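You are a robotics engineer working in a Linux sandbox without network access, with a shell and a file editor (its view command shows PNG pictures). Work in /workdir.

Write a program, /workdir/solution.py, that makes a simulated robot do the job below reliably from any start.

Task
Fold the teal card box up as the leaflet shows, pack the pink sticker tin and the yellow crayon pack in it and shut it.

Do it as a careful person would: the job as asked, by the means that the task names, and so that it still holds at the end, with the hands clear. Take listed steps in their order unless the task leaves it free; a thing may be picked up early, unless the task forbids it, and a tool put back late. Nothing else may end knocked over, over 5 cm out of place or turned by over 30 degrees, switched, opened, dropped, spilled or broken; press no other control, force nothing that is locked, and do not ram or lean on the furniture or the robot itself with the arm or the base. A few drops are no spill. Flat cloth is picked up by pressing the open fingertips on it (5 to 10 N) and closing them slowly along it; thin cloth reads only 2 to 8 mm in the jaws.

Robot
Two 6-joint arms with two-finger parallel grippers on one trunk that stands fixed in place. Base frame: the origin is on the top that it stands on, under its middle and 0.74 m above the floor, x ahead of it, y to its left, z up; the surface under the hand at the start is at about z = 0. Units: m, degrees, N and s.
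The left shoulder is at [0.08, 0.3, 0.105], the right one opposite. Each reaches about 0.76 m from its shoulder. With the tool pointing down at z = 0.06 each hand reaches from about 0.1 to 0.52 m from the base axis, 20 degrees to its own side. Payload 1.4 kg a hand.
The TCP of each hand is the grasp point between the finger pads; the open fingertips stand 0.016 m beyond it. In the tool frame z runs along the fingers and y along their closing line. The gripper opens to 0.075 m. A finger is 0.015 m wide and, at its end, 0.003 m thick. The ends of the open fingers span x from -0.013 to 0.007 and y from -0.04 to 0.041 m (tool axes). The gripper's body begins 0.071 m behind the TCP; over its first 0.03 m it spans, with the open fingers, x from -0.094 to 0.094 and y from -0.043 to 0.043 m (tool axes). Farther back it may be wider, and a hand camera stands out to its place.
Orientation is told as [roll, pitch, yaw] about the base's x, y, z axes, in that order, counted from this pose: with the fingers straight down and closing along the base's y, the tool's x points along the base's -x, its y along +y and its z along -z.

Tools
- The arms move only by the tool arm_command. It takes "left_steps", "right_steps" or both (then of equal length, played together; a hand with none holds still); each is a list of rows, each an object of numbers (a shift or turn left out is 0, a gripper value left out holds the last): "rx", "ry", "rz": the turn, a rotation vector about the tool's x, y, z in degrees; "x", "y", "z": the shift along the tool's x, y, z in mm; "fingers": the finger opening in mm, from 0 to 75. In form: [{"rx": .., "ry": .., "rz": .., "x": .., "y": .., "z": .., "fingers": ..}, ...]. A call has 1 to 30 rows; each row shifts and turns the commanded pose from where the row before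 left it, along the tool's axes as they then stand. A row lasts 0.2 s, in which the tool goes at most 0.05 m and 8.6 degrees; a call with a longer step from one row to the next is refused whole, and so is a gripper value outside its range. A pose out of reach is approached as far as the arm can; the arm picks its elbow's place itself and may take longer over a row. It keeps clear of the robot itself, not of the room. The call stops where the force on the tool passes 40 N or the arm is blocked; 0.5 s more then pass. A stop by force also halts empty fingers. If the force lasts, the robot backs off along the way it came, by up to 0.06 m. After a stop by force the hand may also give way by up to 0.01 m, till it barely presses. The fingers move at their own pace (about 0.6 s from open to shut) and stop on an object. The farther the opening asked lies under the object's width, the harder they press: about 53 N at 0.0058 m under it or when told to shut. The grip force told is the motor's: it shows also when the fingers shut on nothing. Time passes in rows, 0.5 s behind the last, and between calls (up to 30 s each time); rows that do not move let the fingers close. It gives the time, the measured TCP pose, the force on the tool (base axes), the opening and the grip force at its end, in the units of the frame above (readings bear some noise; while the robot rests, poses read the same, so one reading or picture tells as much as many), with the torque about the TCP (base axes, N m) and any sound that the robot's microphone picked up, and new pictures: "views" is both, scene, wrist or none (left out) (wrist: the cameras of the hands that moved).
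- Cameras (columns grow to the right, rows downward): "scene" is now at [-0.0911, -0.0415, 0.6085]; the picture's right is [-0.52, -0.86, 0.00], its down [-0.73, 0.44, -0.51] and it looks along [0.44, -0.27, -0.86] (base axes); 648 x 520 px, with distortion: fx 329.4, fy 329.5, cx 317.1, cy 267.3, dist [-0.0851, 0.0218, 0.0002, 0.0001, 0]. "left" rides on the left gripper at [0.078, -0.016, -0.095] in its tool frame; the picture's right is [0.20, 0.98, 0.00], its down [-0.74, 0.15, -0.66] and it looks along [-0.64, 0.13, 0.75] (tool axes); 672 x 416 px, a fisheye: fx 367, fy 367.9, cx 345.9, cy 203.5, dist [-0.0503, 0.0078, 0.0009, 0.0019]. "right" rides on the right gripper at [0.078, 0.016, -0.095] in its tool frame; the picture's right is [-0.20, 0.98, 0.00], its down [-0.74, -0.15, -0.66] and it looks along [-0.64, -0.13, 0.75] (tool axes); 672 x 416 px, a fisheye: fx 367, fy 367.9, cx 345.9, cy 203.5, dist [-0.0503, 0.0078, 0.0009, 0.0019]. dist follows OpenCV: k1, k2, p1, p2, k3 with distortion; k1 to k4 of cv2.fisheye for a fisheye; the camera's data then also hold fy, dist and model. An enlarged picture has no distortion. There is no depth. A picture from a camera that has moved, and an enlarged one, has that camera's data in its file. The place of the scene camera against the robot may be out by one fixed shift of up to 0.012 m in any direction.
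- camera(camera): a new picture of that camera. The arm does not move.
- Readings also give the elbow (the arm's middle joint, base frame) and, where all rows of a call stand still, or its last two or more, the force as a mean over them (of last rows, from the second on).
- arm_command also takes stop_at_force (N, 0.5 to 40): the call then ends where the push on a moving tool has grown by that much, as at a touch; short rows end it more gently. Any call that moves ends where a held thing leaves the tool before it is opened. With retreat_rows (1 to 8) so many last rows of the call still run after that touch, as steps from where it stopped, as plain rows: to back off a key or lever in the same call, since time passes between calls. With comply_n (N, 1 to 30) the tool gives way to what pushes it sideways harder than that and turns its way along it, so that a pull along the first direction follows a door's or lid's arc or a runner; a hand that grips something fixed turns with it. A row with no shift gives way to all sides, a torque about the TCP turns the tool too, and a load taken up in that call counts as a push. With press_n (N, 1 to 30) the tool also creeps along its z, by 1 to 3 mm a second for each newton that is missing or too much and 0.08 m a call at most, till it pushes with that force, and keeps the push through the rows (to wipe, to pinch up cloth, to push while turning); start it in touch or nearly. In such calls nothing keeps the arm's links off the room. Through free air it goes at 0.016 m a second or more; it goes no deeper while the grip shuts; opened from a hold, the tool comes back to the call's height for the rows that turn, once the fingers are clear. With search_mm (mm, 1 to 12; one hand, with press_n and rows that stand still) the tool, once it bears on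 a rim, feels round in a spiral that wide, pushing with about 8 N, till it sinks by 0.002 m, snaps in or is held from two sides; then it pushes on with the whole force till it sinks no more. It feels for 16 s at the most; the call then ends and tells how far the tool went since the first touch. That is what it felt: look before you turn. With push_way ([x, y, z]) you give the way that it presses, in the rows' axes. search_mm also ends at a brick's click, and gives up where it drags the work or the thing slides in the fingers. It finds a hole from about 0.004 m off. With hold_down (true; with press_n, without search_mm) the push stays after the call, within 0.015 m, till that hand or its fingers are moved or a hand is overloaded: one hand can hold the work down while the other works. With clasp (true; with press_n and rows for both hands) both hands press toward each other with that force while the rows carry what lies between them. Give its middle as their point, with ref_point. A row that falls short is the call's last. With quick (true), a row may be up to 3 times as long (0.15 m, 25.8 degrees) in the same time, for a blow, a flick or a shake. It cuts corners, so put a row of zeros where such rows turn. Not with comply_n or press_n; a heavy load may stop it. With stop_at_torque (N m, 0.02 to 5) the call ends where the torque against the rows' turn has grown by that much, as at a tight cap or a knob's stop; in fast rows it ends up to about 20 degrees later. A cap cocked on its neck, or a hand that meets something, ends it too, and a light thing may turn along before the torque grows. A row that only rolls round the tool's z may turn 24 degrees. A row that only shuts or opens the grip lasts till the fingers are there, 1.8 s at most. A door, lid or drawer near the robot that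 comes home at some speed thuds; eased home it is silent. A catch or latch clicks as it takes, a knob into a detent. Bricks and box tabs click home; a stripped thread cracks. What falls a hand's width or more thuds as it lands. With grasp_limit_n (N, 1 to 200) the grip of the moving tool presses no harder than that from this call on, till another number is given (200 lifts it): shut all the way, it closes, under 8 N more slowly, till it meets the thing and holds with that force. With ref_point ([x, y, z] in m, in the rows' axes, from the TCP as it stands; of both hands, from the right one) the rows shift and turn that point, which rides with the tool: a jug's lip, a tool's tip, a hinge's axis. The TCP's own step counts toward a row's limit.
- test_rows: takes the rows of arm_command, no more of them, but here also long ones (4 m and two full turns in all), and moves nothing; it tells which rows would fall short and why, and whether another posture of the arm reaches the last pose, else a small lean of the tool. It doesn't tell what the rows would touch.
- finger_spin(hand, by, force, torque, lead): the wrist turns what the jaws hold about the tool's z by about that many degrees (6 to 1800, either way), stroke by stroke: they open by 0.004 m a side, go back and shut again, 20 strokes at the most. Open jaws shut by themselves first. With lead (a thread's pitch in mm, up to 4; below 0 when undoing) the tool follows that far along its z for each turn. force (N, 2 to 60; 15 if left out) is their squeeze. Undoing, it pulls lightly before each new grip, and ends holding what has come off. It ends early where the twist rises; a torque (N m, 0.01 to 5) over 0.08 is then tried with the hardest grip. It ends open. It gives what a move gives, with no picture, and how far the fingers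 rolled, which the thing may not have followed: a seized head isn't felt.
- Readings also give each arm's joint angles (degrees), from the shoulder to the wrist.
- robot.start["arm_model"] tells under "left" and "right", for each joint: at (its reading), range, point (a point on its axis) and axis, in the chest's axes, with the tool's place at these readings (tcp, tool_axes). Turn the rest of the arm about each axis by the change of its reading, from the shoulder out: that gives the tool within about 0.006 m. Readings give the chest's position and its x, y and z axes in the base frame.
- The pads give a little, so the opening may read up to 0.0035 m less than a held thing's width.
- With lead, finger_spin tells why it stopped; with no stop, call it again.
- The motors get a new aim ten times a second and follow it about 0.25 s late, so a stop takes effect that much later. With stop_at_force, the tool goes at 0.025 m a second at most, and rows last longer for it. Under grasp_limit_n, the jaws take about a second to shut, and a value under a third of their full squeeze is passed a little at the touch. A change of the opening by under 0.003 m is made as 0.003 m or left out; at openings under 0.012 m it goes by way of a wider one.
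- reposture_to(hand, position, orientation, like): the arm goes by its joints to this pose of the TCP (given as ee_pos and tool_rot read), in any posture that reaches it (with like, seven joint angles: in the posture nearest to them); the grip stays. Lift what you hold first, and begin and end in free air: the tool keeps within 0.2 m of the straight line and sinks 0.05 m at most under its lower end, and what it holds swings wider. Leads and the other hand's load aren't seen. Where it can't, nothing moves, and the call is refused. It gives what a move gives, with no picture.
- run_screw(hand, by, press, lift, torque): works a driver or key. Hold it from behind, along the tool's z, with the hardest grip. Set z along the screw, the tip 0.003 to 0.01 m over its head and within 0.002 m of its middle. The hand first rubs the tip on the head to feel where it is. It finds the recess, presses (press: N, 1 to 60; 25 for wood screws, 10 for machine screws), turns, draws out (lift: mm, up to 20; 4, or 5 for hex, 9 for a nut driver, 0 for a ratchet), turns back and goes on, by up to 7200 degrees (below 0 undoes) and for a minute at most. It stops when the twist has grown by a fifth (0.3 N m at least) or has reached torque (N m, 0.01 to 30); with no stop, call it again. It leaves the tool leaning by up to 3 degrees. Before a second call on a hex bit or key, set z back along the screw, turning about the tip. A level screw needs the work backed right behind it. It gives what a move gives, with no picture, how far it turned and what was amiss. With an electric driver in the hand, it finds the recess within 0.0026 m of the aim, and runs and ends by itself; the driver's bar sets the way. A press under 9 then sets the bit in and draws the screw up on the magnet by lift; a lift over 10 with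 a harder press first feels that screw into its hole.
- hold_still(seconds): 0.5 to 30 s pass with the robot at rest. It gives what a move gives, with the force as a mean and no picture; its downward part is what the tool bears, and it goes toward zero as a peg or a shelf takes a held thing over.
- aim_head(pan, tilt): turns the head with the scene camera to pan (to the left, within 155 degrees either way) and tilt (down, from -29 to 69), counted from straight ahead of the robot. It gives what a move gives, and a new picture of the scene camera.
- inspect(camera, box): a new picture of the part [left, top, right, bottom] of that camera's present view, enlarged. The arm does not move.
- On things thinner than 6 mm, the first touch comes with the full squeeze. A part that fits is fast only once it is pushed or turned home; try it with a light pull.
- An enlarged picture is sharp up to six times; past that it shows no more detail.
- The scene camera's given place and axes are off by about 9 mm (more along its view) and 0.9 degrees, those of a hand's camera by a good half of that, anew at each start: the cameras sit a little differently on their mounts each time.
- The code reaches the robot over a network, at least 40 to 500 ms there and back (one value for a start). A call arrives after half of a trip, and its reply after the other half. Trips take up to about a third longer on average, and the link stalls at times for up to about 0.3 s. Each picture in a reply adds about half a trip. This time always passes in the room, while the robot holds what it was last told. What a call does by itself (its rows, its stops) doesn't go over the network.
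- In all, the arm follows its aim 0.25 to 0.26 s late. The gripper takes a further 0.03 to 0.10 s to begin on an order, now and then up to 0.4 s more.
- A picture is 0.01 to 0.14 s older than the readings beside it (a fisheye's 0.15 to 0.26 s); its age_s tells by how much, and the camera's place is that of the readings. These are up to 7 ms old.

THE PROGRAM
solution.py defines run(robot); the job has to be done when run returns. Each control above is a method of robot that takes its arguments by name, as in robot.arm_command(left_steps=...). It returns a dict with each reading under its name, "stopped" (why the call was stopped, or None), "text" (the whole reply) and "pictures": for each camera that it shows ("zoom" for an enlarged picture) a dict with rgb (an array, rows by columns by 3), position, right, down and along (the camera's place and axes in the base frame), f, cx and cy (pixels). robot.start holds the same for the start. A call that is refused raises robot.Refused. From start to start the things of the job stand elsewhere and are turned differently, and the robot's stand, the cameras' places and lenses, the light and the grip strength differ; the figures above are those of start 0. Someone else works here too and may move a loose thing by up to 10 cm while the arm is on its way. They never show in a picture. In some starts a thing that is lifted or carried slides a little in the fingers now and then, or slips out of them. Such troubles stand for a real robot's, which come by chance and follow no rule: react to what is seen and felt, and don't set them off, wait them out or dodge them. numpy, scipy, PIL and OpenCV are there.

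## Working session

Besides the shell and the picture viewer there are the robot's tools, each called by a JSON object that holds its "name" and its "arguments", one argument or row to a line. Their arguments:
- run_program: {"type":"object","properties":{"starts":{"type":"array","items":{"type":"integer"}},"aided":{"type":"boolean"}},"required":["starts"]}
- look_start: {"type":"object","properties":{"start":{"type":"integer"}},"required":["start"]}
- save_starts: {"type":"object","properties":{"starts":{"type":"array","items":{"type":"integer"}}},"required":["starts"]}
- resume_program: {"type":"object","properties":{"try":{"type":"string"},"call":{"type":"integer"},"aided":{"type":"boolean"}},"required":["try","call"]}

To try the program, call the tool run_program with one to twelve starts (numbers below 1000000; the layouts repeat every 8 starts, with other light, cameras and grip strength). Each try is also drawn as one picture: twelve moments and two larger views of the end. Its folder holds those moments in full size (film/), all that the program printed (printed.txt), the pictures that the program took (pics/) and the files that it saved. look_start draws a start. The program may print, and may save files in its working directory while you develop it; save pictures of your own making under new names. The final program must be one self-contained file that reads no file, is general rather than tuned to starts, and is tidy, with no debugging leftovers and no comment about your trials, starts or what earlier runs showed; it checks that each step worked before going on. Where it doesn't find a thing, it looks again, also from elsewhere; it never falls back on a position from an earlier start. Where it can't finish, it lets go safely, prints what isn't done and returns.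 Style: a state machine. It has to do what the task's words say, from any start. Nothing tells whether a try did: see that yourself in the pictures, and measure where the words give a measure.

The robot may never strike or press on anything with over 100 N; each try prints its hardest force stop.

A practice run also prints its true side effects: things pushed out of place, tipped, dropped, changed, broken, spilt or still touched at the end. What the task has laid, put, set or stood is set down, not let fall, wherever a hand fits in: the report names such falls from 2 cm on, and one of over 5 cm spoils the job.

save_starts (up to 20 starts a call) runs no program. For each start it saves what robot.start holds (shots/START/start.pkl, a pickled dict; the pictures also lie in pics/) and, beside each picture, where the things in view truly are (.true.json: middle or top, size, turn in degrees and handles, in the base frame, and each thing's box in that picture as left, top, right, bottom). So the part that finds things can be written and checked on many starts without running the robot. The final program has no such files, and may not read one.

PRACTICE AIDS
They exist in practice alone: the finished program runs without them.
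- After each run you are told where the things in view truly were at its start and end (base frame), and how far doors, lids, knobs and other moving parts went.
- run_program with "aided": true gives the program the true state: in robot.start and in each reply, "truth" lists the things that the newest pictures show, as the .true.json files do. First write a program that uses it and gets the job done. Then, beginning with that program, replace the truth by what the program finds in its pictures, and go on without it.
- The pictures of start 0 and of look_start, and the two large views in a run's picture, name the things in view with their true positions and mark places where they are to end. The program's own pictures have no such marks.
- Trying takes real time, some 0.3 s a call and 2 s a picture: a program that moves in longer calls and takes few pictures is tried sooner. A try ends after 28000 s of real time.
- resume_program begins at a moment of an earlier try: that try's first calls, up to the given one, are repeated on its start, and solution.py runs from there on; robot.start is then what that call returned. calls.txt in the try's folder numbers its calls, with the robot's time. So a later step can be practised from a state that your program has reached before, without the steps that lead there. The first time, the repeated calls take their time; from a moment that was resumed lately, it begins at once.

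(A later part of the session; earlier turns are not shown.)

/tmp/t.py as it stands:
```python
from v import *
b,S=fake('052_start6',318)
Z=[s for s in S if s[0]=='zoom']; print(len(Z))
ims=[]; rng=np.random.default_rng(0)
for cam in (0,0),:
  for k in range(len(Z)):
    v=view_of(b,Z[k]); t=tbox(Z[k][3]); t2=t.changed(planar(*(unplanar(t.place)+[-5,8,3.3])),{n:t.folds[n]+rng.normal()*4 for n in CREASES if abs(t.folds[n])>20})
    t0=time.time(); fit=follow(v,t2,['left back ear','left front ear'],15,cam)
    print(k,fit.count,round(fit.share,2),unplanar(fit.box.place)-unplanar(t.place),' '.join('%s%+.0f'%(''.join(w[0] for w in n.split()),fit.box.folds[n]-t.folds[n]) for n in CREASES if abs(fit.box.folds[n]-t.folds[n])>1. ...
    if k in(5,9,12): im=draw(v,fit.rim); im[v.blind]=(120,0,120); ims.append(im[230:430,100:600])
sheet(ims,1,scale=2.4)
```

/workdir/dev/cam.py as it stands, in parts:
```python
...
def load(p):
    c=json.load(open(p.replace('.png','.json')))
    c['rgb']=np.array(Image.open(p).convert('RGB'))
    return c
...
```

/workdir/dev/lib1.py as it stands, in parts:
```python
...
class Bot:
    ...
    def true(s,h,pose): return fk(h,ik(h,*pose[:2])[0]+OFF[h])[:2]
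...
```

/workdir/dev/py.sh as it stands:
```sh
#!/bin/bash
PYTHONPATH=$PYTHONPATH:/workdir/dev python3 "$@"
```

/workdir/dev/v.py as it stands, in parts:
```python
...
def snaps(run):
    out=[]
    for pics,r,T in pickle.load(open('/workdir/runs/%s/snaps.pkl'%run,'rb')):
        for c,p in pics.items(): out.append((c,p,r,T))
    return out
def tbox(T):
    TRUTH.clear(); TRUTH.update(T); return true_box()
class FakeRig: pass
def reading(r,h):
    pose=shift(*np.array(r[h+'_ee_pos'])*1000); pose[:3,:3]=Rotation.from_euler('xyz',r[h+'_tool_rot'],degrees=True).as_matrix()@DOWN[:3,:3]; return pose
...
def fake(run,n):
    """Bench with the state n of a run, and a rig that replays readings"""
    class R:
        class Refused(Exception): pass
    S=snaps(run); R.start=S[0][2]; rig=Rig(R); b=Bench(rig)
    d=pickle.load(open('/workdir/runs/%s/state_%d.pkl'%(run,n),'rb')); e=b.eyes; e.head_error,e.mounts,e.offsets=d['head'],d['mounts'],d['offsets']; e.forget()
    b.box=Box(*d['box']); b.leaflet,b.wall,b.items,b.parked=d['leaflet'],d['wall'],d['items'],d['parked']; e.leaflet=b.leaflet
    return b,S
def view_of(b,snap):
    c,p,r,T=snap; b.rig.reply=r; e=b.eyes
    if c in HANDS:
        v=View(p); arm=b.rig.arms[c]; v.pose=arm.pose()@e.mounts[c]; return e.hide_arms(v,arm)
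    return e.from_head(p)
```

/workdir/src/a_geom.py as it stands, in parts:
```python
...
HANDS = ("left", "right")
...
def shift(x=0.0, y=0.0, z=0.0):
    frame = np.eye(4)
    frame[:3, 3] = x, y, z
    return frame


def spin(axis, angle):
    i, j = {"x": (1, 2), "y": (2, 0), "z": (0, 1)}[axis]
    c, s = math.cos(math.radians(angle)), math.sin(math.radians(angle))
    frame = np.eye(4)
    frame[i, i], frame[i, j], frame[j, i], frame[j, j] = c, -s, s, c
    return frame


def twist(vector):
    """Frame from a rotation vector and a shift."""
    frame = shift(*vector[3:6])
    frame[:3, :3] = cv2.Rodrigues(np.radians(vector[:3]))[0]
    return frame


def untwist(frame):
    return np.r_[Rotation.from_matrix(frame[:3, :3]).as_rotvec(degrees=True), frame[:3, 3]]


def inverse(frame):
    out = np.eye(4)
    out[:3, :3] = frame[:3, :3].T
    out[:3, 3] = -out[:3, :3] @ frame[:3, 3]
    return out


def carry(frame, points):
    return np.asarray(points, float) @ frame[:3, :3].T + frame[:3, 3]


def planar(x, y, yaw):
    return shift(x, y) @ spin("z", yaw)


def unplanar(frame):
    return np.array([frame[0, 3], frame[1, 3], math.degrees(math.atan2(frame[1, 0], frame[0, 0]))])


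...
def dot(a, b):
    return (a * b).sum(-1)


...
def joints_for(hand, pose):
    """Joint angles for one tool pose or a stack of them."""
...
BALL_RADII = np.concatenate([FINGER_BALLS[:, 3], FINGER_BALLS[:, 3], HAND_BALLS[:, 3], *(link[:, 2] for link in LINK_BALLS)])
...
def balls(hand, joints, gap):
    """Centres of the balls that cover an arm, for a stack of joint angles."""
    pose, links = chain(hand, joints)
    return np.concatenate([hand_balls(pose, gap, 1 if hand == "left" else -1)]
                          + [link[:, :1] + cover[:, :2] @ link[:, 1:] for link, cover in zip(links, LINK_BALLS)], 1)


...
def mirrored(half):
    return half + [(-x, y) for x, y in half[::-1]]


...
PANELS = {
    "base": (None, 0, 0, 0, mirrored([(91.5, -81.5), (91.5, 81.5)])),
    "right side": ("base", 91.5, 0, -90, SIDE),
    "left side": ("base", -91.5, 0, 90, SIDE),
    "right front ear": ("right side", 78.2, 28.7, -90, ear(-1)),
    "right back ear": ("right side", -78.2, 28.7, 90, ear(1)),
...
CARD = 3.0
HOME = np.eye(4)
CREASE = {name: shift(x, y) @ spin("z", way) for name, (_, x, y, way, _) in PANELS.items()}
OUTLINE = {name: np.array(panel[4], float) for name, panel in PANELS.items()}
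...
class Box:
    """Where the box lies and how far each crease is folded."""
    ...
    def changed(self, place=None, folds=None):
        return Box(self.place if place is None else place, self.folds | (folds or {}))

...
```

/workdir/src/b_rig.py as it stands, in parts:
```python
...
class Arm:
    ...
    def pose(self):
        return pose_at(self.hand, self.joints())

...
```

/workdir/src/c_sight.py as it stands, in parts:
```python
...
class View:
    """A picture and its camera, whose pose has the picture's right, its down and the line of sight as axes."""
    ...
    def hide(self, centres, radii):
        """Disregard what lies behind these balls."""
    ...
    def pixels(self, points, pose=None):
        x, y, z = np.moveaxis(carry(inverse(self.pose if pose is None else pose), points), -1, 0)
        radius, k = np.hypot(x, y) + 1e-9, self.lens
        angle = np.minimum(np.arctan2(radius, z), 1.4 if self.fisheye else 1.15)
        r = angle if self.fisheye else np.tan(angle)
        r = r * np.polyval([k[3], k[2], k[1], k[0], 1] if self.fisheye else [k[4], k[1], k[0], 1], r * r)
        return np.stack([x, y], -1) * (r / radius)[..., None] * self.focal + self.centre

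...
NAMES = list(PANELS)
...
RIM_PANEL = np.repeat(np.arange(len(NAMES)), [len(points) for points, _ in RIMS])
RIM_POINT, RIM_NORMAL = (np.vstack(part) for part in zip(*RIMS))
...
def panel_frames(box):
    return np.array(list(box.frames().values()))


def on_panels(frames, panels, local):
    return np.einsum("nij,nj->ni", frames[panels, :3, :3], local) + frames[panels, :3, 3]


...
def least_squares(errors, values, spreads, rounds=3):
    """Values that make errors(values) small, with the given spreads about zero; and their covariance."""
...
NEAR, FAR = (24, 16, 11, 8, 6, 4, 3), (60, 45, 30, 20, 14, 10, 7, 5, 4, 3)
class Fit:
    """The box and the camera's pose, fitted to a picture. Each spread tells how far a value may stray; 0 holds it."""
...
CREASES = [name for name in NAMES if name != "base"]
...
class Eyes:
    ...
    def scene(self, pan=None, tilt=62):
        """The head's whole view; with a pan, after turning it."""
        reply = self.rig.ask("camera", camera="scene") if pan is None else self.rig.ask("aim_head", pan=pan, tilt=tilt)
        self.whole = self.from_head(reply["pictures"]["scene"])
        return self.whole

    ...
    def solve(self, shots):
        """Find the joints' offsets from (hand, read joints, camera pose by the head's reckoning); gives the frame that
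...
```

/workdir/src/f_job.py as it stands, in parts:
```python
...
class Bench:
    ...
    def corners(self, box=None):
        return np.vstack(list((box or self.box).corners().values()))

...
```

View /tmp/m0.png

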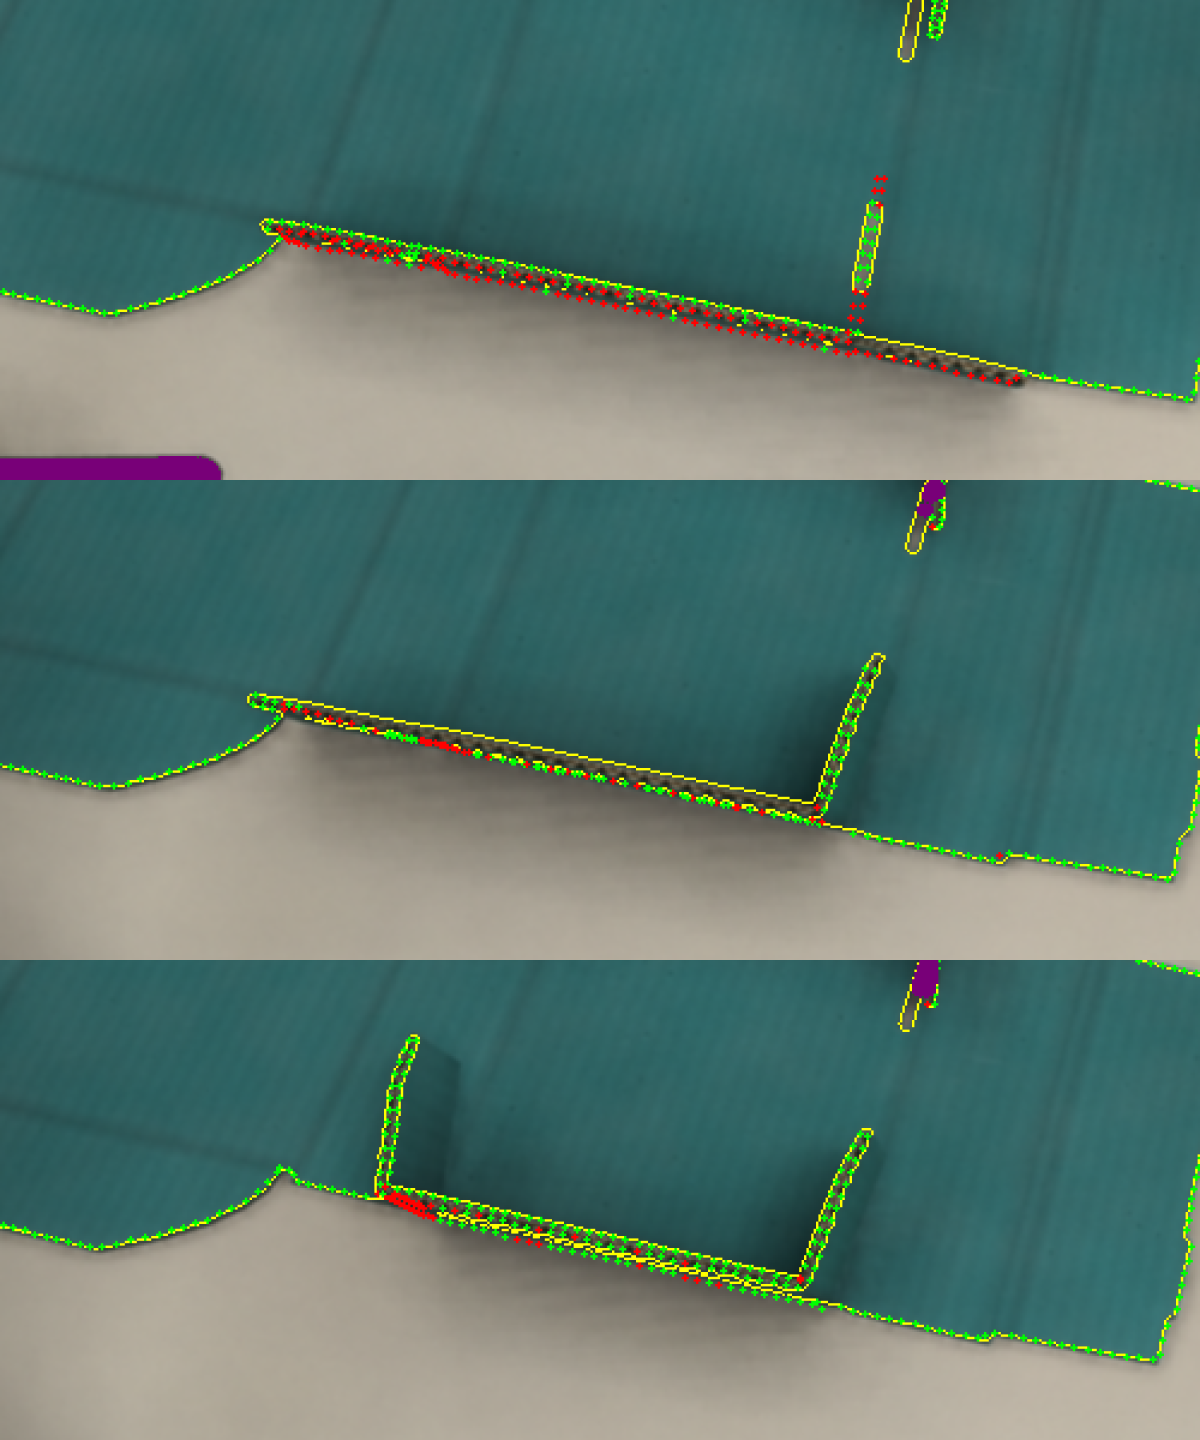

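```bash
cd /workdir; cat > /tmp/t2.py <<'E'
from v import *
np.set_printoptions(precision=3)
for s in snaps('050_start6')+snaps('052_start6')[:8]:
    if s[0] in('scene','zoom'): p=s[1]; print(s[0],np.array(p['position']),np.array(p['along']),np.array(p['right']),p['f'],p['cx'],p['cy'])
E
dev/py.sh /tmp/t2.py
```

```text
scene [-0.098 -0.035  0.6  ] [ 0.365 -0.208 -0.908] [-0.494 -0.869  0.   ] 354.0 317.1 267.3
scene [-0.084  0.     0.605] [ 0.47   0.001 -0.883] [ 0.001 -1.     0.   ] 354.0 317.1 267.3
zoom [-0.084  0.     0.605] [ 0.47   0.001 -0.883] [ 0.001 -1.     0.   ] 663.6 272.3 208.7
scene [-0.084  0.     0.605] [ 0.47   0.001 -0.883] [ 0.001 -1.     0.   ] 354.0 317.1 267.3
zoom [-0.084  0.     0.605] [ 0.47   0.001 -0.883] [ 0.001 -1.     0.   ] 665.2 253.2 219.2
zoom [-0.084  0.     0.605] [ 0.47   0.001 -0.883] [ 0.001 -1.     0.   ] 671.8 249.5 221.9
scene [-0.084  0.     0.605] [ 0.47   0.001 -0.883] [ 0.001 -1.     0.   ] 354.0 317.1 267.3
zoom [-0.084  0.     0.605] [ 0.47   0.001 -0.883] [ 0.001 -1.     0.   ] 707.3 500.9 290.9
zoom [-0.084  0.     0.605] [ 0.47   0.001 -0.883] [ 0.001 -1.     0.   ] 721.5 493.4 312.9
zoom [-0.084  0.     0.605] [ 0.47   0.001 -0.883] [ 0.001 -1.     0.   ] 724.0 493.0 314.1
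```

```bash
cd /workdir; cat > /tmp/t2.py <<'E'
from v import *
np.set_printoptions(precision=2)
b,S=fake('052_start6',318); print('head',untwist(b.eyes.head_error))
for s in snaps('050_start6')+snaps('051_start6')+snaps('052_start6'):
    if s[0] in('zoom',):
        v=view_of(b,s); raw=View(s[1]).pose; t=tbox(s[3]); t.folds.update({n:0 for n in CREASES if abs(t.folds[n])<3})
        f=Fit(v,t,0,(1.5,20),reaches=NEAR+(3,3))
        n=f.pose[2,:3]
        res=dot(f.rim.pixels-f.rim.found,f.rim.outward); ok=f.rim.distance<2.5
        print(unplanar(t.place),f.count,round(f.share,2),'up in cam',np.degrees(n[:2]),'height',f.pose[2,3].round(1),'xy',f.pose[:2,3],'bias %.2f rms %.2f'%(res[ok].mean(),res[ok].std()))
print(np.degrees(v.pose[2,:2]),v.pose[:3,3])
E
dev/py.sh /tmp/t2.py
```

```text
head [ -1.68  -1.45  -0.38   4.46 -22.61   3.96]
[ 214.   -122.      0.53] 389 0.99 up in cam [ -1.14 -25.41] height 611.9 xy [-53.15   0.56] bias 0.03 rms 0.50
[ 224.   -124.      1.06] 390 0.99 up in cam [ -1.17 -25.33] height 612.4 xy [-52.47   0.51] bias 0.03 rms 0.51
[ 224.   -125.      0.79] 380 0.97 up in cam [ -1.25 -25.37] height 611.4 xy [-52.87   0.1 ] bias -0.02 rms 0.84
[290.   109.     1.33] 374 0.95 up in cam [ -1.84 -25.49] height 609.6 xy [-53.16 -10.57] bias 0.01 rms 0.62
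[288.   109.     1.06] 373 0.95 up in cam [ -1.79 -25.55] height 609.7 xy [-54.58  -9.25] bias -0.02 rms 0.63
[291.   105.     2.92] 467 0.99 up in cam [ -1.65 -26.11] height 607.1 xy [-63.72  -7.5 ] bias 0.13 rms 0.88
[292.   105.   -11.98] 467 0.98 up in cam [ -1.86 -26.23] height 604.8 xy [-64.28 -10.16] bias 0.16 rms 0.88
[292.   105.   -11.98] 486 0.98 up in cam [ -1.64 -26.26] height 605.7 xy [-64.98  -7.09] bias 0.21 rms 0.89
[274.    25.     2.65] 485 0.97 up in cam [ -1.25 -26.08] height 608.7 xy [-63.44  -0.44] bias 0.19 rms 0.88
[274.    24.     2.65] 492 0.97 up in cam [ -1.29 -26.1 ] height 608.4 xy [-63.68  -1.7 ] bias 0.21 rms 0.84
[238.    26.   -12.56] 464 0.8 up in cam [ -1.46 -26.34] height 606.2 xy [-66.2   -3.47] bias -0.09 rms 0.90
[239.   26.  -12.3] 498 0.99 up in cam [ -1.48 -26.14] height 607.5 xy [-63.13  -4.88] bias 0.21 rms 0.94
[239.    27.   -12.56] 494 0.98 up in cam [ -1.42 -26.11] height 607.9 xy [-62.63  -2.68] bias 0.20 rms 0.92
[238.    27.   -12.82] 513 0.97 up in cam [ -1.3  -26.11] height 608.7 xy [-64.1    0.15] bias 0.20 rms 0.90
[302.   104.   -13.13] 486 0.88 up in cam [ -1.61 -26.31] height 605.1 xy [-64.21  -6.82] bias 0.14 rms 0.96
[303.   104.   -13.39] 520 0.94 up in cam [ -1.63 -26.33] height 605.3 xy [-65.38  -6.51] bias 0.17 rms 0.96
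[303.   104.   -13.39] 484 0.91 up in cam [ -1.5  -26.55] height 604.5 xy [-68.59  -4.67] bias 0.12 rms 0.98
[306.   104.   -14.68] 497 0.9 up in cam [ -1.69 -26.25] height 604.9 xy [-64.11  -6.42] bias 0.22 rms 0.94
[ -1.11 -25.44] [-62.18  -4.34 611.63]
```

```bash
cd /workdir; cat > /tmp/t2.py <<'E'
from v import *
import scipy.optimize as so
np.set_printoptions(precision=2)
b,S=fake('052_start6',318); D=[]
for s in snaps('050_start6')+snaps('051_start6')+snaps('052_start6'):
    if s[0] in('zoom',):
        v=view_of(b,s); t=tbox(s[3]); t.folds.update({n:0 for n in CREASES if abs(t.folds[n])<3})
        f=Fit(v,t,0,(1.5,20),reaches=NEAR+(3,3))
        if f.share>0.93: D.append((v,t,f.rim,f.rim.distance<3))
pose0=D[0][0].pose
def frames(t,g):
    fr={None:t.place@shift(z=CARD/2)}
    for n,p in PANELS.items():
        h=g[0]; c=CREASE[n]; a=g[1] if 'side' in n else g[2] if 'ear' in n else 0
        fr[n]=fr[p[0]]@c@shift(0,a,h)@spin('x',t.folds[n])@shift(0,-a,-h)
    del fr[None]; return np.array(list(fr.values()))
def res(x,mask):
    x=x.copy(); x[6:12]*=mask; out=[]
    for i,(v,t,r,ok) in enumerate(D):
        d=x[12+3*i:15+3*i]; P3=on_panels(frames(t.changed(t.place@planar(*d)),x[9:12]),r.panels[ok],r.local[ok])
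        px=v.pixels(P3,pose0@twist(x[:6])); n=(px-v.centre); n=n*(1+x[6]/100+x[7]/100*((n/v.focal)**2).sum(-1,keepdims=True))
        out+=[dot(n+v.centre-r.found[ok],r.outward[ok])+x[8],d/[0.4,0.4,0.2]]
    return np.concatenate(out+[x[6:12]*1e-3])
for mask in ([0,0,1,0,0,0],[1,0,1,0,0,0],[1,1,1,0,0,0],[0,0,1,1,1,1],[1,1,1,1,1,1]):
    r=so.least_squares(res,np.zeros(12+3*len(D)),args=(np.array(mask),),loss='soft_l1'); print(mask,r.x[:6],r.x[6:12],np.sqrt(np.mean(r.fun**2)).round(3))
x=r.x
for k,n in enumerate(NAMES):
    A=[]
    for i,(v,t,rr,ok) in enumerate(D):
        o=ok&(rr.panels==k); d=x[12+3*i:15+3*i]; P3=on_panels(frames(t.changed(t.place@planar(*d)),x[9:12]),rr.panels[o],rr.local[o])
        px=v.pixels(P3,pose0@twist(x[:6])); m=(px-v.centre); m=m*(1+x[6]/100+x[7]/100*((m/v.focal)**2).sum(-1,keepdims=True))
        A+=list(dot(m+v.centre-rr.found[o],rr.outward[o])+x[8])
    if A: print(n,len(A),np.mean(A).round(2),np.std(A).round(2))
E
dev/py.sh /tmp/t2.py
```

```text
[0, 0, 1, 0, 0, 0] [0.62 0.2  1.3  0.57 0.44 4.05] [ -5.89  -1.78  -0.3   -5.1  -31.84 -28.14] 0.911
[1, 0, 1, 0, 0, 0] [ 0.4   0.53  1.31 -3.19 -2.03 38.83] [  -5.33 -303.66   -0.24  110.28  -54.24   61.1 ] 0.859
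[1, 1, 1, 0, 0, 0] [ 0.43  0.57  1.31 -3.59 -1.64 38.17] [ -5.16  -0.31  -0.24 364.8    8.54 -45.41] 0.857
[0, 0, 1, 1, 1, 1] [ 0.32  0.19  1.3   0.79 -4.15  4.07] [ 13.07 -48.48  -0.37   1.27  -2.39  -1.17] 0.733
[1, 1, 1, 1, 1, 1] [ 0.04  0.52  1.32 -2.97 -7.14 40.42] [-5.53  0.04 -0.32  1.06 -2.45 -1.39] 0.65
right side 509 0.0 0.42
left side 1153 0.24 0.73
right front ear 375 0.17 0.66
right back ear 323 0.63 1.23
left front ear 356 0.16 0.8
left back ear 535 0.08 0.65
front wall 126 -0.43 0.66
wall top 23 -0.37 0.27
inner wall 782 0.07 0.54
back wall 98 -0.58 0.3
lid 113 -0.33 0.58
right lid wing 560 -0.24 0.29
left lid wing 541 -0.23 0.26
lid flap 741 -0.02 0.23
```

```bash
cd /workdir; cat dev/t.py | head -12; cat > /tmp/t2.py <<'E'
from v import *
import json,glob
np.set_printoptions(precision=2)
def fit_f(v,t,tag):
    f=Fit(v,t,0,(1.5,20),reaches=(40,30)+NEAR+(3,3)); r=f.rim; ok=r.distance<2.5; P3=on_panels(panel_frames(t),r.panels[ok],r.local[ok])
    def e(x):
        px=v.pixels(P3,f.pose@twist(x[:6])); return (dot((px-v.centre)*(1+x[6]/100)+v.centre-r.found[ok],r.outward[ok])+x[7])/0.4
    x,c=least_squares(e,np.zeros(8),[5,5,5,99,99,99,20,1],6)
    print(tag,v.focal,'share %.2f'%f.share,'df %.1f+-%.1f'%(x[6],c[6,6]**.5),'bias %.2f'%x[7],'cam err',untwist(inverse(v.pose)@f.pose),'with f',untwist(inverse(v.pose)@f.pose@twist(x[:6]))[3:])
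for k in range(16):
    st=pickle.load(open('/workdir/shots/%d/start.pkl'%k,'rb')); T=json.load(open(glob.glob('/workdir/shots/%d/pics/*scene.true.json'%k)[0]))
    T={t['name']:t for t in (T if isinstance(T,list) else T['things'])}
    fit_f(View(st['pictures']['scene']),tbox(T),k)
for run in '048_start6','048_start2','048_start3','050_start6':
    for s in snaps(run):
        t=tbox(s[3]) if 'teal card box' in s[3] else None
        if s[0] in('zoom','scene') and t and max(t.folds.values())<3: fit_f(View(s[1]),t,run+s[0])
E
dev/py.sh /tmp/t2.py | cut -c1-170
```

```text
from v import *
import json
solution.P=lambda *a:print(*a,end=' ')
ims=[]
for i in range(16):
    s=pickle.load(open(f'/workdir/shots/{i}/start.pkl','rb')); T={t['name']:t for t in json.load(open(f'/workdir/shots/{i}/pics/000_scene.true.json'))['things']}
    v=View(s['pictures']['scene']); t0=time.time()
    for h in HANDS: v.hide(balls(h,joints_for(h,reading(s,h))[None],75)[0],BALL_RADII+6)
    F=find_blank(v); box,v.pose,rim=F.box,F.pose,F.rim
    tr=lambda n:np.r_[np.array(T[n]['centre'][:2])*1000,T[n]['yaw']] if n in T else np.full(3,np.nan)
    print(i,'box',unplanar(box.place)-tr('teal card box'),'%d %.2f'%rim.share(),end=' ')
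    L=find_leaflet(v,box); print(unplanar(L)-tr('card box leaflet'),end=' ')
0 [329.4 329.5] share 0.97 df -3.6+-0.5 bias -0.32 cam err [ -1.21   0.53  -0.54  -6.59  -3.34 -22.29] with f [ -8.45 -11.76   2.93]
1 [315.8 315.8] share 0.93 df -7.0+-0.8 bias -0.27 cam err [ -1.03  -0.    -0.54  -9.44 -10.7   -4.65] with f [-13.68 -20.95  40.96]
2 [333.7 333.7] share 0.90 df -8.3+-1.0 bias -0.67 cam err [ -0.79   0.06   0.66  13.09 -14.15   7.62] with f [  8.19 -25.39  63.63]
3 [304.9 305. ] share 0.80 df -8.0+-1.5 bias -0.53 cam err [ -0.77  -1.57  -0.79   9.46  -9.96 -15.92] with f [  1.8  -21.58  39.46]
4 [272.3 272.4] share 0.90 df -5.7+-0.9 bias -0.86 cam err [  0.54   0.95   0.3    3.12   0.31 -27.57] with f [ -2.13 -13.76  16.56]
5 [339.6 339.6] share 0.98 df -5.0+-0.6 bias -0.78 cam err [ -0.42   0.41  -0.36  -5.08  -4.39 -29.81] with f [-11.26 -18.31   6.75]
6 [354. 354.] share 0.99 df -5.2+-0.7 bias -0.60 cam err [ -1.02  -0.54   0.78  -5.01 -20.49   1.5 ] with f [-10.01 -29.7   37.68]
7 [282.6 282.6] share 0.97 df 0.9+-0.4 bias -0.40 cam err [ 0.05  0.88  0.68 -6.25  8.67  3.65] with f [-7.   11.23  1.44]
8 [312.9 312.9] share 0.96 df -4.3+-0.8 bias -0.41 cam err [ -0.08   0.52  -0.94   0.42 -22.36 -13.69] with f [ -4.24 -36.27  15.51]
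9 [363.5 363.5] share 0.93 df -6.4+-0.7 bias -0.74 cam err [ -1.     0.85   0.81 -13.04  -0.19  26.97] with f [-18.03 -12.04  68.45]
10 [319.4 319.4] share 0.90 df -7.4+-0.8 bias -0.57 cam err [ -0.98  -0.92  -0.17  -4.69 -14.42 -15.94] with f [-12.15 -22.25  35.46]
11 [363.9 364. ] share 0.80 df -8.4+-1.0 bias -0.88 cam err [ -0.02   0.35   0.07   7.05 -10.05 -15.33] with f [  0.6  -21.8   44.06]
12 [315.5 315.5] share 0.90 df -7.5+-0.9 bias -0.34 cam err [ -0.53  -0.47   0.41   1.66 -16.73  12.3 ] with f [ -4.47 -26.8   59.47]
13 [312.2 312.2] share 0.98 df -5.0+-0.7 bias -0.33 cam err [ -0.73   0.75  -1.02  -8.53 -17.37 -30.44] with f [-13.   -26.62   4.22]
14 [303.3 303.3] share 0.99 df -2.1+-0.3 bias -0.44 cam err [  0.39   0.64  -0.28  -2.38 -13.18  -5.39] with f [ -7.34 -22.76  10.32]
15 [299.7 299.7] share 0.96 df 2.2+-0.5 bias -0.72 cam err [  0.78   0.52  -0.09  -5.35   6.4  -12.83] with f [ -5.26  12.53 -19.62]
048_start6scene [354. 354.] share 0.99 df -5.1+-0.7 bias -0.60 cam err [ -1.02  -0.53   0.78  -5.06 -20.53   1.44] with f [-10.01 -29.69  37.44]
048_start6scene [354. 354.] share 0.98 df -5.2+-0.7 bias -0.63 cam err [ -1.01  -0.52   0.78  -5.26 -20.36   1.41] with f [-10.38 -30.05  37.86]
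048_start6scene [354. 354.] share 0.98 df -5.1+-0.7 bias -0.63 cam err [ -1.04  -0.51   0.76  -5.33 -20.81   1.27] with f [-10.41 -30.11  37.3 ]
048_start6zoom [735.8 735.8] share 0.98 df -4.8+-0.3 bias -0.12 cam err [ -1.47  -0.31   0.66  -8.81 -26.42   4.03] with f [ -8.26 -32.96  34.52]
048_start2scene [333.7 333.7] share 0.90 df -8.4+-1.0 bias -0.66 cam err [ -0.79   0.06   0.66  13.01 -14.09   7.58] with f [  8.25 -25.25  64.36]
048_start2scene [333.7 333.7] share 0.98 df -8.3+-1.0 bias -0.73 cam err [ -0.81   0.04   0.69  13.36 -14.39   7.52] with f [  8.45 -26.62  63.81]
048_start2scene [333.7 333.7] share 0.98 df -8.2+-1.0 bias -0.73 cam err [ -0.8    0.04   0.69  13.32 -14.23   7.57] with f [  8.6  -26.35  63.64]
048_start2zoom [694.4 694.4] share 0.98 df -10.1+-0.5 bias -0.15 cam err [ -1.48  -0.11   0.67  13.84 -22.85  11.68] with f [ 10.86 -28.71  75.11]
048_start3scene [304.9 305. ] share 0.80 df -8.5+-1.5 bias -0.55 cam err [ -0.86  -1.63  -0.79  10.06 -11.13 -16.33] with f [  1.1  -22.61  42.24]
048_start3scene [304.9 305. ] share 0.90 df -7.0+-1.4 bias -0.31 cam err [ -0.58  -1.45  -0.8    7.94  -7.78 -15.36] with f [ -0.23 -16.09  31.86]
048_start3scene [304.9 305. ] share 0.90 df -7.1+-1.4 bias -0.31 cam err [ -0.57  -1.45  -0.8    8.02  -7.66 -15.31] with f [ -0.31 -16.12  32.46]
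048_start3zoom [623.8 623.8] share 0.90 df -13.1+-0.7 bias -0.28 cam err [ -1.18  -1.53  -0.78   7.35 -15.7  -12.1 ] with f [ -2.55 -26.02  72.04]
050_start6scene [354. 354.] share 0.99 df -5.1+-0.7 bias -0.60 cam err [ -1.02  -0.53   0.78  -5.06 -20.53   1.44] with f [-10.01 -29.69  37.44]
050_start6scene [354. 354.] share 0.98 df -6.0+-0.6 bias -0.71 cam err [ -1.16  -0.8    0.9   -0.49 -23.97   4.83] with f [  0.02 -30.45  48.94]
050_start6zoom [663.6 663.6] share 0.99 df -6.1+-0.3 bias -0.32 cam err [ -1.68  -0.81   0.9   -0.54 -30.54   8.  ] with f [ -0.45 -32.11  48.51]
050_start6scene [354. 354.] share 0.98 df -6.2+-0.6 bias -0.71 cam err [ -1.15  -0.8    0.9   -0.47 -23.9    4.8 ] with f [  0.03 -30.39  50.08]
```

```bash
cd /workdir; cat > /tmp/t2.py <<'E'
from v import *
import json,glob
np.set_printoptions(precision=2)
S=snaps('052_start6'); T=S[-1][3]
for n in ('teal card box','teal card box inside','teal card box right side','teal card box left back ear','teal card box lid','pink sticker tin'): print(T.get(n))
# flat centres in the box frame from all saved starts
A={}
for k in range(8):
    T={t['name']:t for t in json.load(open(f'/workdir/shots/{k}/pics/000_scene.true.json'))['things']}
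    c=np.array(T['teal card box']['centre'][:2])*1000
    far=[n for n in('lid flap','lid','inner wall') if 'teal card box '+n in T]
    d=np.array(T['teal card box '+far[0]]['centre'][:2])*1000-c; yaw=math.degrees(math.atan2(-d[0],d[1]))+180*(far[0]=='inner wall')
    for n in CREASES:
        if 'teal card box '+n in T: A.setdefault(n,[]).append(carry(inverse(planar(*c,yaw)),np.array(T['teal card box '+n]['centre'])*1000))
C=Box(HOME).corners()
for n,a in A.items(): print(n,len(a),np.mean(a,0),'model',(C[n].min(0)+C[n].max(0))/2)
E
dev/py.sh /tmp/t2.py | cut -c1-330
```

```text
{'name': 'teal card box', 'centre': [0.306, 0.104, 0.002], 'size': [0.183, 0.163, 0.003], 'yaw': -14.0, 'tilt': 0, 'foot_top_z': [0.0, 0.003]}
{'name': 'teal card box inside', 'top': [0.307, 0.106, 0.003], 'size': [0.156, 0.126], 'yaw': -14.0}
{'name': 'teal card box right side', 'centre': [0.402, 0.08, 0.03], 'moves': 'turns', 'axis': [-0.25, -0.97, 0.0], 'pivot': [0.395, 0.081, 0.002], 'now': 75.7, 'shut_open': [90.0, 0.0]}
{'name': 'teal card box left back ear', 'centre': [0.257, 0.202, 0.038], 'handles': [[0.281, 0.199, 0.034]], 'moves': 'turns', 'axis': [0.3, -0.08, -0.95], 'pivot': [0.229, 0.205, 0.03], 'now': 82.1, 'shut_open': [90.0, 0.0]}
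{'name': 'teal card box lid', 'centre': [0.361, 0.314, 0.002], 'moves': 'turns', 'axis': [0.97, -0.25, 0.0], 'pivot': [0.341, 0.239, 0.002], 'now': 0.1, 'shut_open': [90.0, 0.0]}
{'name': 'pink sticker tin', 'centre': [0.169, -0.439, 0.009], 'size': [0.085, 0.054, 0.017], 'yaw': 30.0, 'tilt': 0, 'foot_top_z': [0.0, 0.017]}
right side 7 [120.67   0.19   2.  ] model [119.85   0.     1.5 ]
left side 3 [-120.51    0.12    2.  ] model [-119.85    0.      1.5 ]
right front ear 6 [ 120.6  -107.44    2.  ] model [ 120.15 -108.6     1.5 ]
right back ear 8 [120.58 107.79   2.  ] model [120.15 108.6    1.5 ]
left front ear 5 [-120.37 -107.44    2.  ] model [-120.15 -108.6     1.5 ]
front wall 7 [  -0.06 -110.57    2.  ] model [   0.  -110.4    1.5]
wall top 6 [   0.01 -142.84    2.  ] model [   0.  -142.8    1.5]
inner wall 8 [   0.26 -174.96    2.  ] model [  -0.  -176.6    1.5]
back wall 8 [ -0.08 111.01   2.  ] model [  0.  110.7   1.5]
lid 7 [  0.05 216.58   2.  ] model [  0.  216.4   1.5]
right lid wing 8 [109.4  219.89   2.  ] model [111.4  216.85   1.5 ]
lid flap 6 [  0.   317.51   2.  ] model [  0.   318.35   1.5 ]
left back ear 4 [-120.31  107.42    2.  ] model [-120.15  108.6     1.5 ]
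left lid wing 6 [-109.33  219.72    2.  ] model [-111.4   216.85    1.5 ]
```

```bash
cd /workdir; cat > /tmp/t2.py <<'E'
from v import *
np.set_printoptions(precision=2)
b,S=fake('052_start6',318); D=[]
for run in '048_start6','048_start2','048_start3','050_start6','051_start6','052_start6','053_start6':
  for s in snaps(run):
    if s[0]=='scene' or 'teal card box' not in s[3]: continue
    t=tbox(s[3]); t.folds.update({n:0 for n in CREASES if abs(t.folds[n])<2})
    if run.endswith('6'): v=view_of(b,s)
    else:
        v=View(s[1])
        if s[0]=='zoom':
            for h in HANDS: v.hide(balls(h,joints_for(h,reading(s[2],h))[None],75)[0],BALL_RADII+6)
    f=max((Fit(v,t.changed(shift(dx,dy)@t.place),0,(2.5,20),reaches=FAR+(3,)) for dx in(-15,10) for dy in(-12,12)),key=Fit.merit)
    if f.share>0.87 and f.count>120: D.append((v,f.box,f.pose,f.rim,f.rim.distance<3,s[0]))
print(len(D),[d[5] for d in D].count('zoom'))
pickle.dump([(v.pose,v.focal,v.centre,v.lens,v.fisheye,bx.place,bx.folds,pose,r.panels[ok],r.local[ok],r.found[ok],r.outward[ok],c) for v,bx,pose,r,ok,c in D],open('/tmp/D.pkl','wb'))
E
time dev/py.sh /tmp/t2.py
cat > /tmp/t3.py <<'E'
from v import *
np.set_printoptions(precision=2)
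D=pickle.load(open('/tmp/D.pkl','rb'))
P0=dict(a=91.5,sl=79.5,sd=56.7,ex=78.2,ey=28.7,e0=26.2,e1=60.8,e2=16.2,e3=26.1,e4=40.6,fc=81.4,fw=92,fd=58,tw=87.7,td=6.8,i0=87.5,i1=85,id=57.8,it=60.8,bc=81.6,bw=90.5,bd=58.2,lw=87,ld=153.2,
 w1=9.2,w2=19.2,w3=28.9,w4=38.9,w5=48.8,wx0=-70.2,wx1=-68,wx2=-61.2,wx3=-49.9,wx4=-34.2,wx5=-14.9,wx6=50.8,wx7=70.3,p0=81.5,p1=70,pd=50.7,h=0,half=1.5,bz=0,bw_=0,bcz=0,bcw=0)
K=list(P0); x0=np.array([P0[k] for k in K],float)
def model(x):
    class p: pass
    for k,v in zip(K,x): setattr(p,k,v)
    ear=lambda w:[(w*a,c) for a,c in[(-p.e0,0),(-p.e0,p.e1),(p.e2,p.e1),(p.e3,p.e4),(p.e3,0)]]
    wing=lambda w:[(w*a,c) for a,c in[(p.wx0,0),(p.wx1,p.w1),(p.wx2,p.w2),(p.wx3,p.w3),(p.wx4,p.w4),(p.wx5,p.w5),(p.wx6,p.w5),(p.wx7,0)]]
    SIDE=mirrored([(p.sl,0),(p.sl,p.sd)])
    return p,{"base": (None, 0, 0, 0, mirrored([(p.a, -81.5), (p.a, 81.5)])),"right side": ("base", p.a, 0, -90, SIDE),"left side": ("base", -p.a, 0, 90, SIDE),
    "right front ear": ("right side", p.ex, p.ey, -90, ear(-1)),"right back ear": ("right side", -p.ex, p.ey, 90, ear(1)),"left front ear": ("left side", -p.ex, p.ey, 90, ear(1)),"left back ear": ("left side", p.ex, p.ey, -90, ear(-1)),
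    "front wall": ("base", 0, -p.fc, 180, mirrored([(p.fw, 0), (p.fw, p.fd)])),"wall top": ("front wall", 0, p.fd, 0, mirrored([(p.tw, 0), (p.tw, p.td)])),
    "inner wall": ("wall top", 0, p.td, 0, mirrored([(p.i0, 0), (p.i1, p.id), (67.2, p.id), (65.6, p.it), (34.2, p.it), (32.2, p.id)])),
    "back wall": ("base", 0, p.bc, 0, mirrored([(p.bw, 0), (p.bw, p.bd)])),"lid": ("back wall", 0, p.bd, 0, mirrored([(p.lw, 0), (p.lw, p.ld)])),
    "right lid wing": ("lid", p.lw, 77, -90, wing(-1)),"left lid wing": ("lid", -p.lw, 77, 90, wing(1)),"lid flap": ("lid", 0, p.ld, 0, mirrored([(p.p0, 0), (p.p1, p.pd)]))}
def rimpts(M):
    out=[]
    for n in NAMES:
        o=np.array(M[n][4],float); o0=OUTLINE[n]
        for a,c,a0,c0 in zip(o,np.roll(o,-1,0),o0,np.roll(o0,-1,0)):
            m=int(np.linalg.norm(c0-a0)/4.5); out+=[a+(c-a)*(i+.5)/m for i in range(m)]
    return np.array(out)
tree=cKDTree(np.c_[RIM_POINT,RIM_PANEL*1000]); V=[]
for d in D:
    v=View.__new__(View); v.pose,v.focal,v.centre,v.lens,v.fisheye=d[:5]; V.append((v,tree.query(np.c_[d[9][:,:2],d[8]*1000])[1]))
cams=[d[7].copy() for d in D]
def pts(x):
    p,M=model(x); R=rimpts(M); out=[]
    for d,(v,ix) in zip(D,V):
        fr={None:d[5]@shift(z=1.5)}
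        for n in NAMES: q=M[n]; fr[n]=fr[q[0]]@shift(q[1],q[2],p.h)@spin('z',q[3])@spin('x',d[6][n])@shift(z=-p.h)
        out.append(on_panels(np.array([fr[n] for n in NAMES]),d[8],np.c_[R[ix],d[9][:,2]/1.5*p.half]))
    return p,out
def res(i,P3,p,cam):
    d=D[i]; return (dot(V[i][0].pixels(P3,cam)-d[10],d[11])+(p.bz if d[12]=='zoom' else p.bw_))/(0.5 if d[12]=='zoom' else 1.0)
x=x0.copy(); pr=np.array([{'a':.1,'fc':.2,'bc':.2,'fd':.3,'td':.3,'bd':.3,'ld':.3,'ey':.01,'ex':1,'lw':1,'h':.01,'half':0.01}.get(k,2.) for k in K])
for it in range(4):
    p,P3=pts(x); dP=[pts(x+0.01*e) for e in np.eye(len(x))]; H=np.diag(1/pr**2)*100; g=H@(x-x0); tot=[]
    for i in range(len(D)):
        for _ in range(2): cams[i]=cams[i]@twist(least_squares(lambda c:res(i,P3[i],p,cams[i]@twist(c)),np.zeros(6),[9,9,9,99,99,99],1)[0])
        r=res(i,P3[i],p,cams[i]); w=1/(1+(r/1.5)**2); tot.append(np.sqrt(np.mean(r**2)))
        Jc=np.stack([res(i,P3[i],p,cams[i]@twist(0.01*e))-r for e in np.eye(6)],1)/.01; Jx=np.stack([res(i,q[1][i],q[0],cams[i])-r for q in dP],1)/.01
        Jx=Jx-Jc@np.linalg.solve(Jc.T*w@Jc,Jc.T*w@Jx); H+=Jx.T*w@Jx; g+=Jx.T*w@r
    print(it,np.mean([t for t,d in zip(tot,D) if d[12]=='zoom']),np.mean([t for t,d in zip(tot,D) if d[12]!='zoom']))
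    x=x-np.linalg.solve(H,g)
print(' '.join('%s=%.2f(%+.1f)'%(k,a,a-c) for k,a,c in zip(K,x,x0)))
E
time dev/py.sh /tmp/t3.py
```

```text
241 23
0 1.7402960084790957 0.5255967496761556
1 0.8889829299827635 0.35490279892968046
2 0.7874746542181934 0.355402594001009
3 0.7705079622322605 0.35779243514538217
a=91.47(-0.0) sl=79.50(+0.0) sd=58.24(+1.5) ex=77.90(-0.3) ey=28.70(+0.0) e0=25.63(-0.6) e1=60.41(-0.4) e2=17.55(+1.4) e3=27.74(+1.6) e4=40.48(-0.1) fc=81.41(+0.0) fw=93.34(+1.3) fd=58.02(+0.0) tw=88.74(+1.0) td=6.75(-0.1) i0=88.86(+1.4) i1=86.05(+1.1) id=56.55(-1.3) it=59.50(-1.3) bc=81.61(+0.0) bw=92.01(+1.5) bd=58.22(+0.0) lw=87.94(+0.9) ld=153.22(+0.0) w1=9.46(+0.3) w2=19.65(+0.5) w3=29.76(+0.9) w4=39.85(+0.9) w5=49.39(+0.6) wx0=-70.98(-0.8) wx1=-68.88(-0.9) wx2=-61.88(-0.7) wx3=-50.58(-0.7) wx4=-34.81(-0.6) wx5=-15.38(-0.5) wx6=49.86(-0.9) wx7=69.37(-0.9) p0=82.49(+1.0) p1=70.76(+0.8) pd=49.64(-1.1) h=0.00(+0.0) half=1.50(-0.0) bz=-0.82(-0.8) bw_=-0.79(-0.8) bcz=0.00(+0.0) bcw=0.00(+0.0)
real	1m38.514s
user	1m37.048s
sys	0m1.537s

real	0m12.417s
user	0m13.143s
sys	0m0.074s
```

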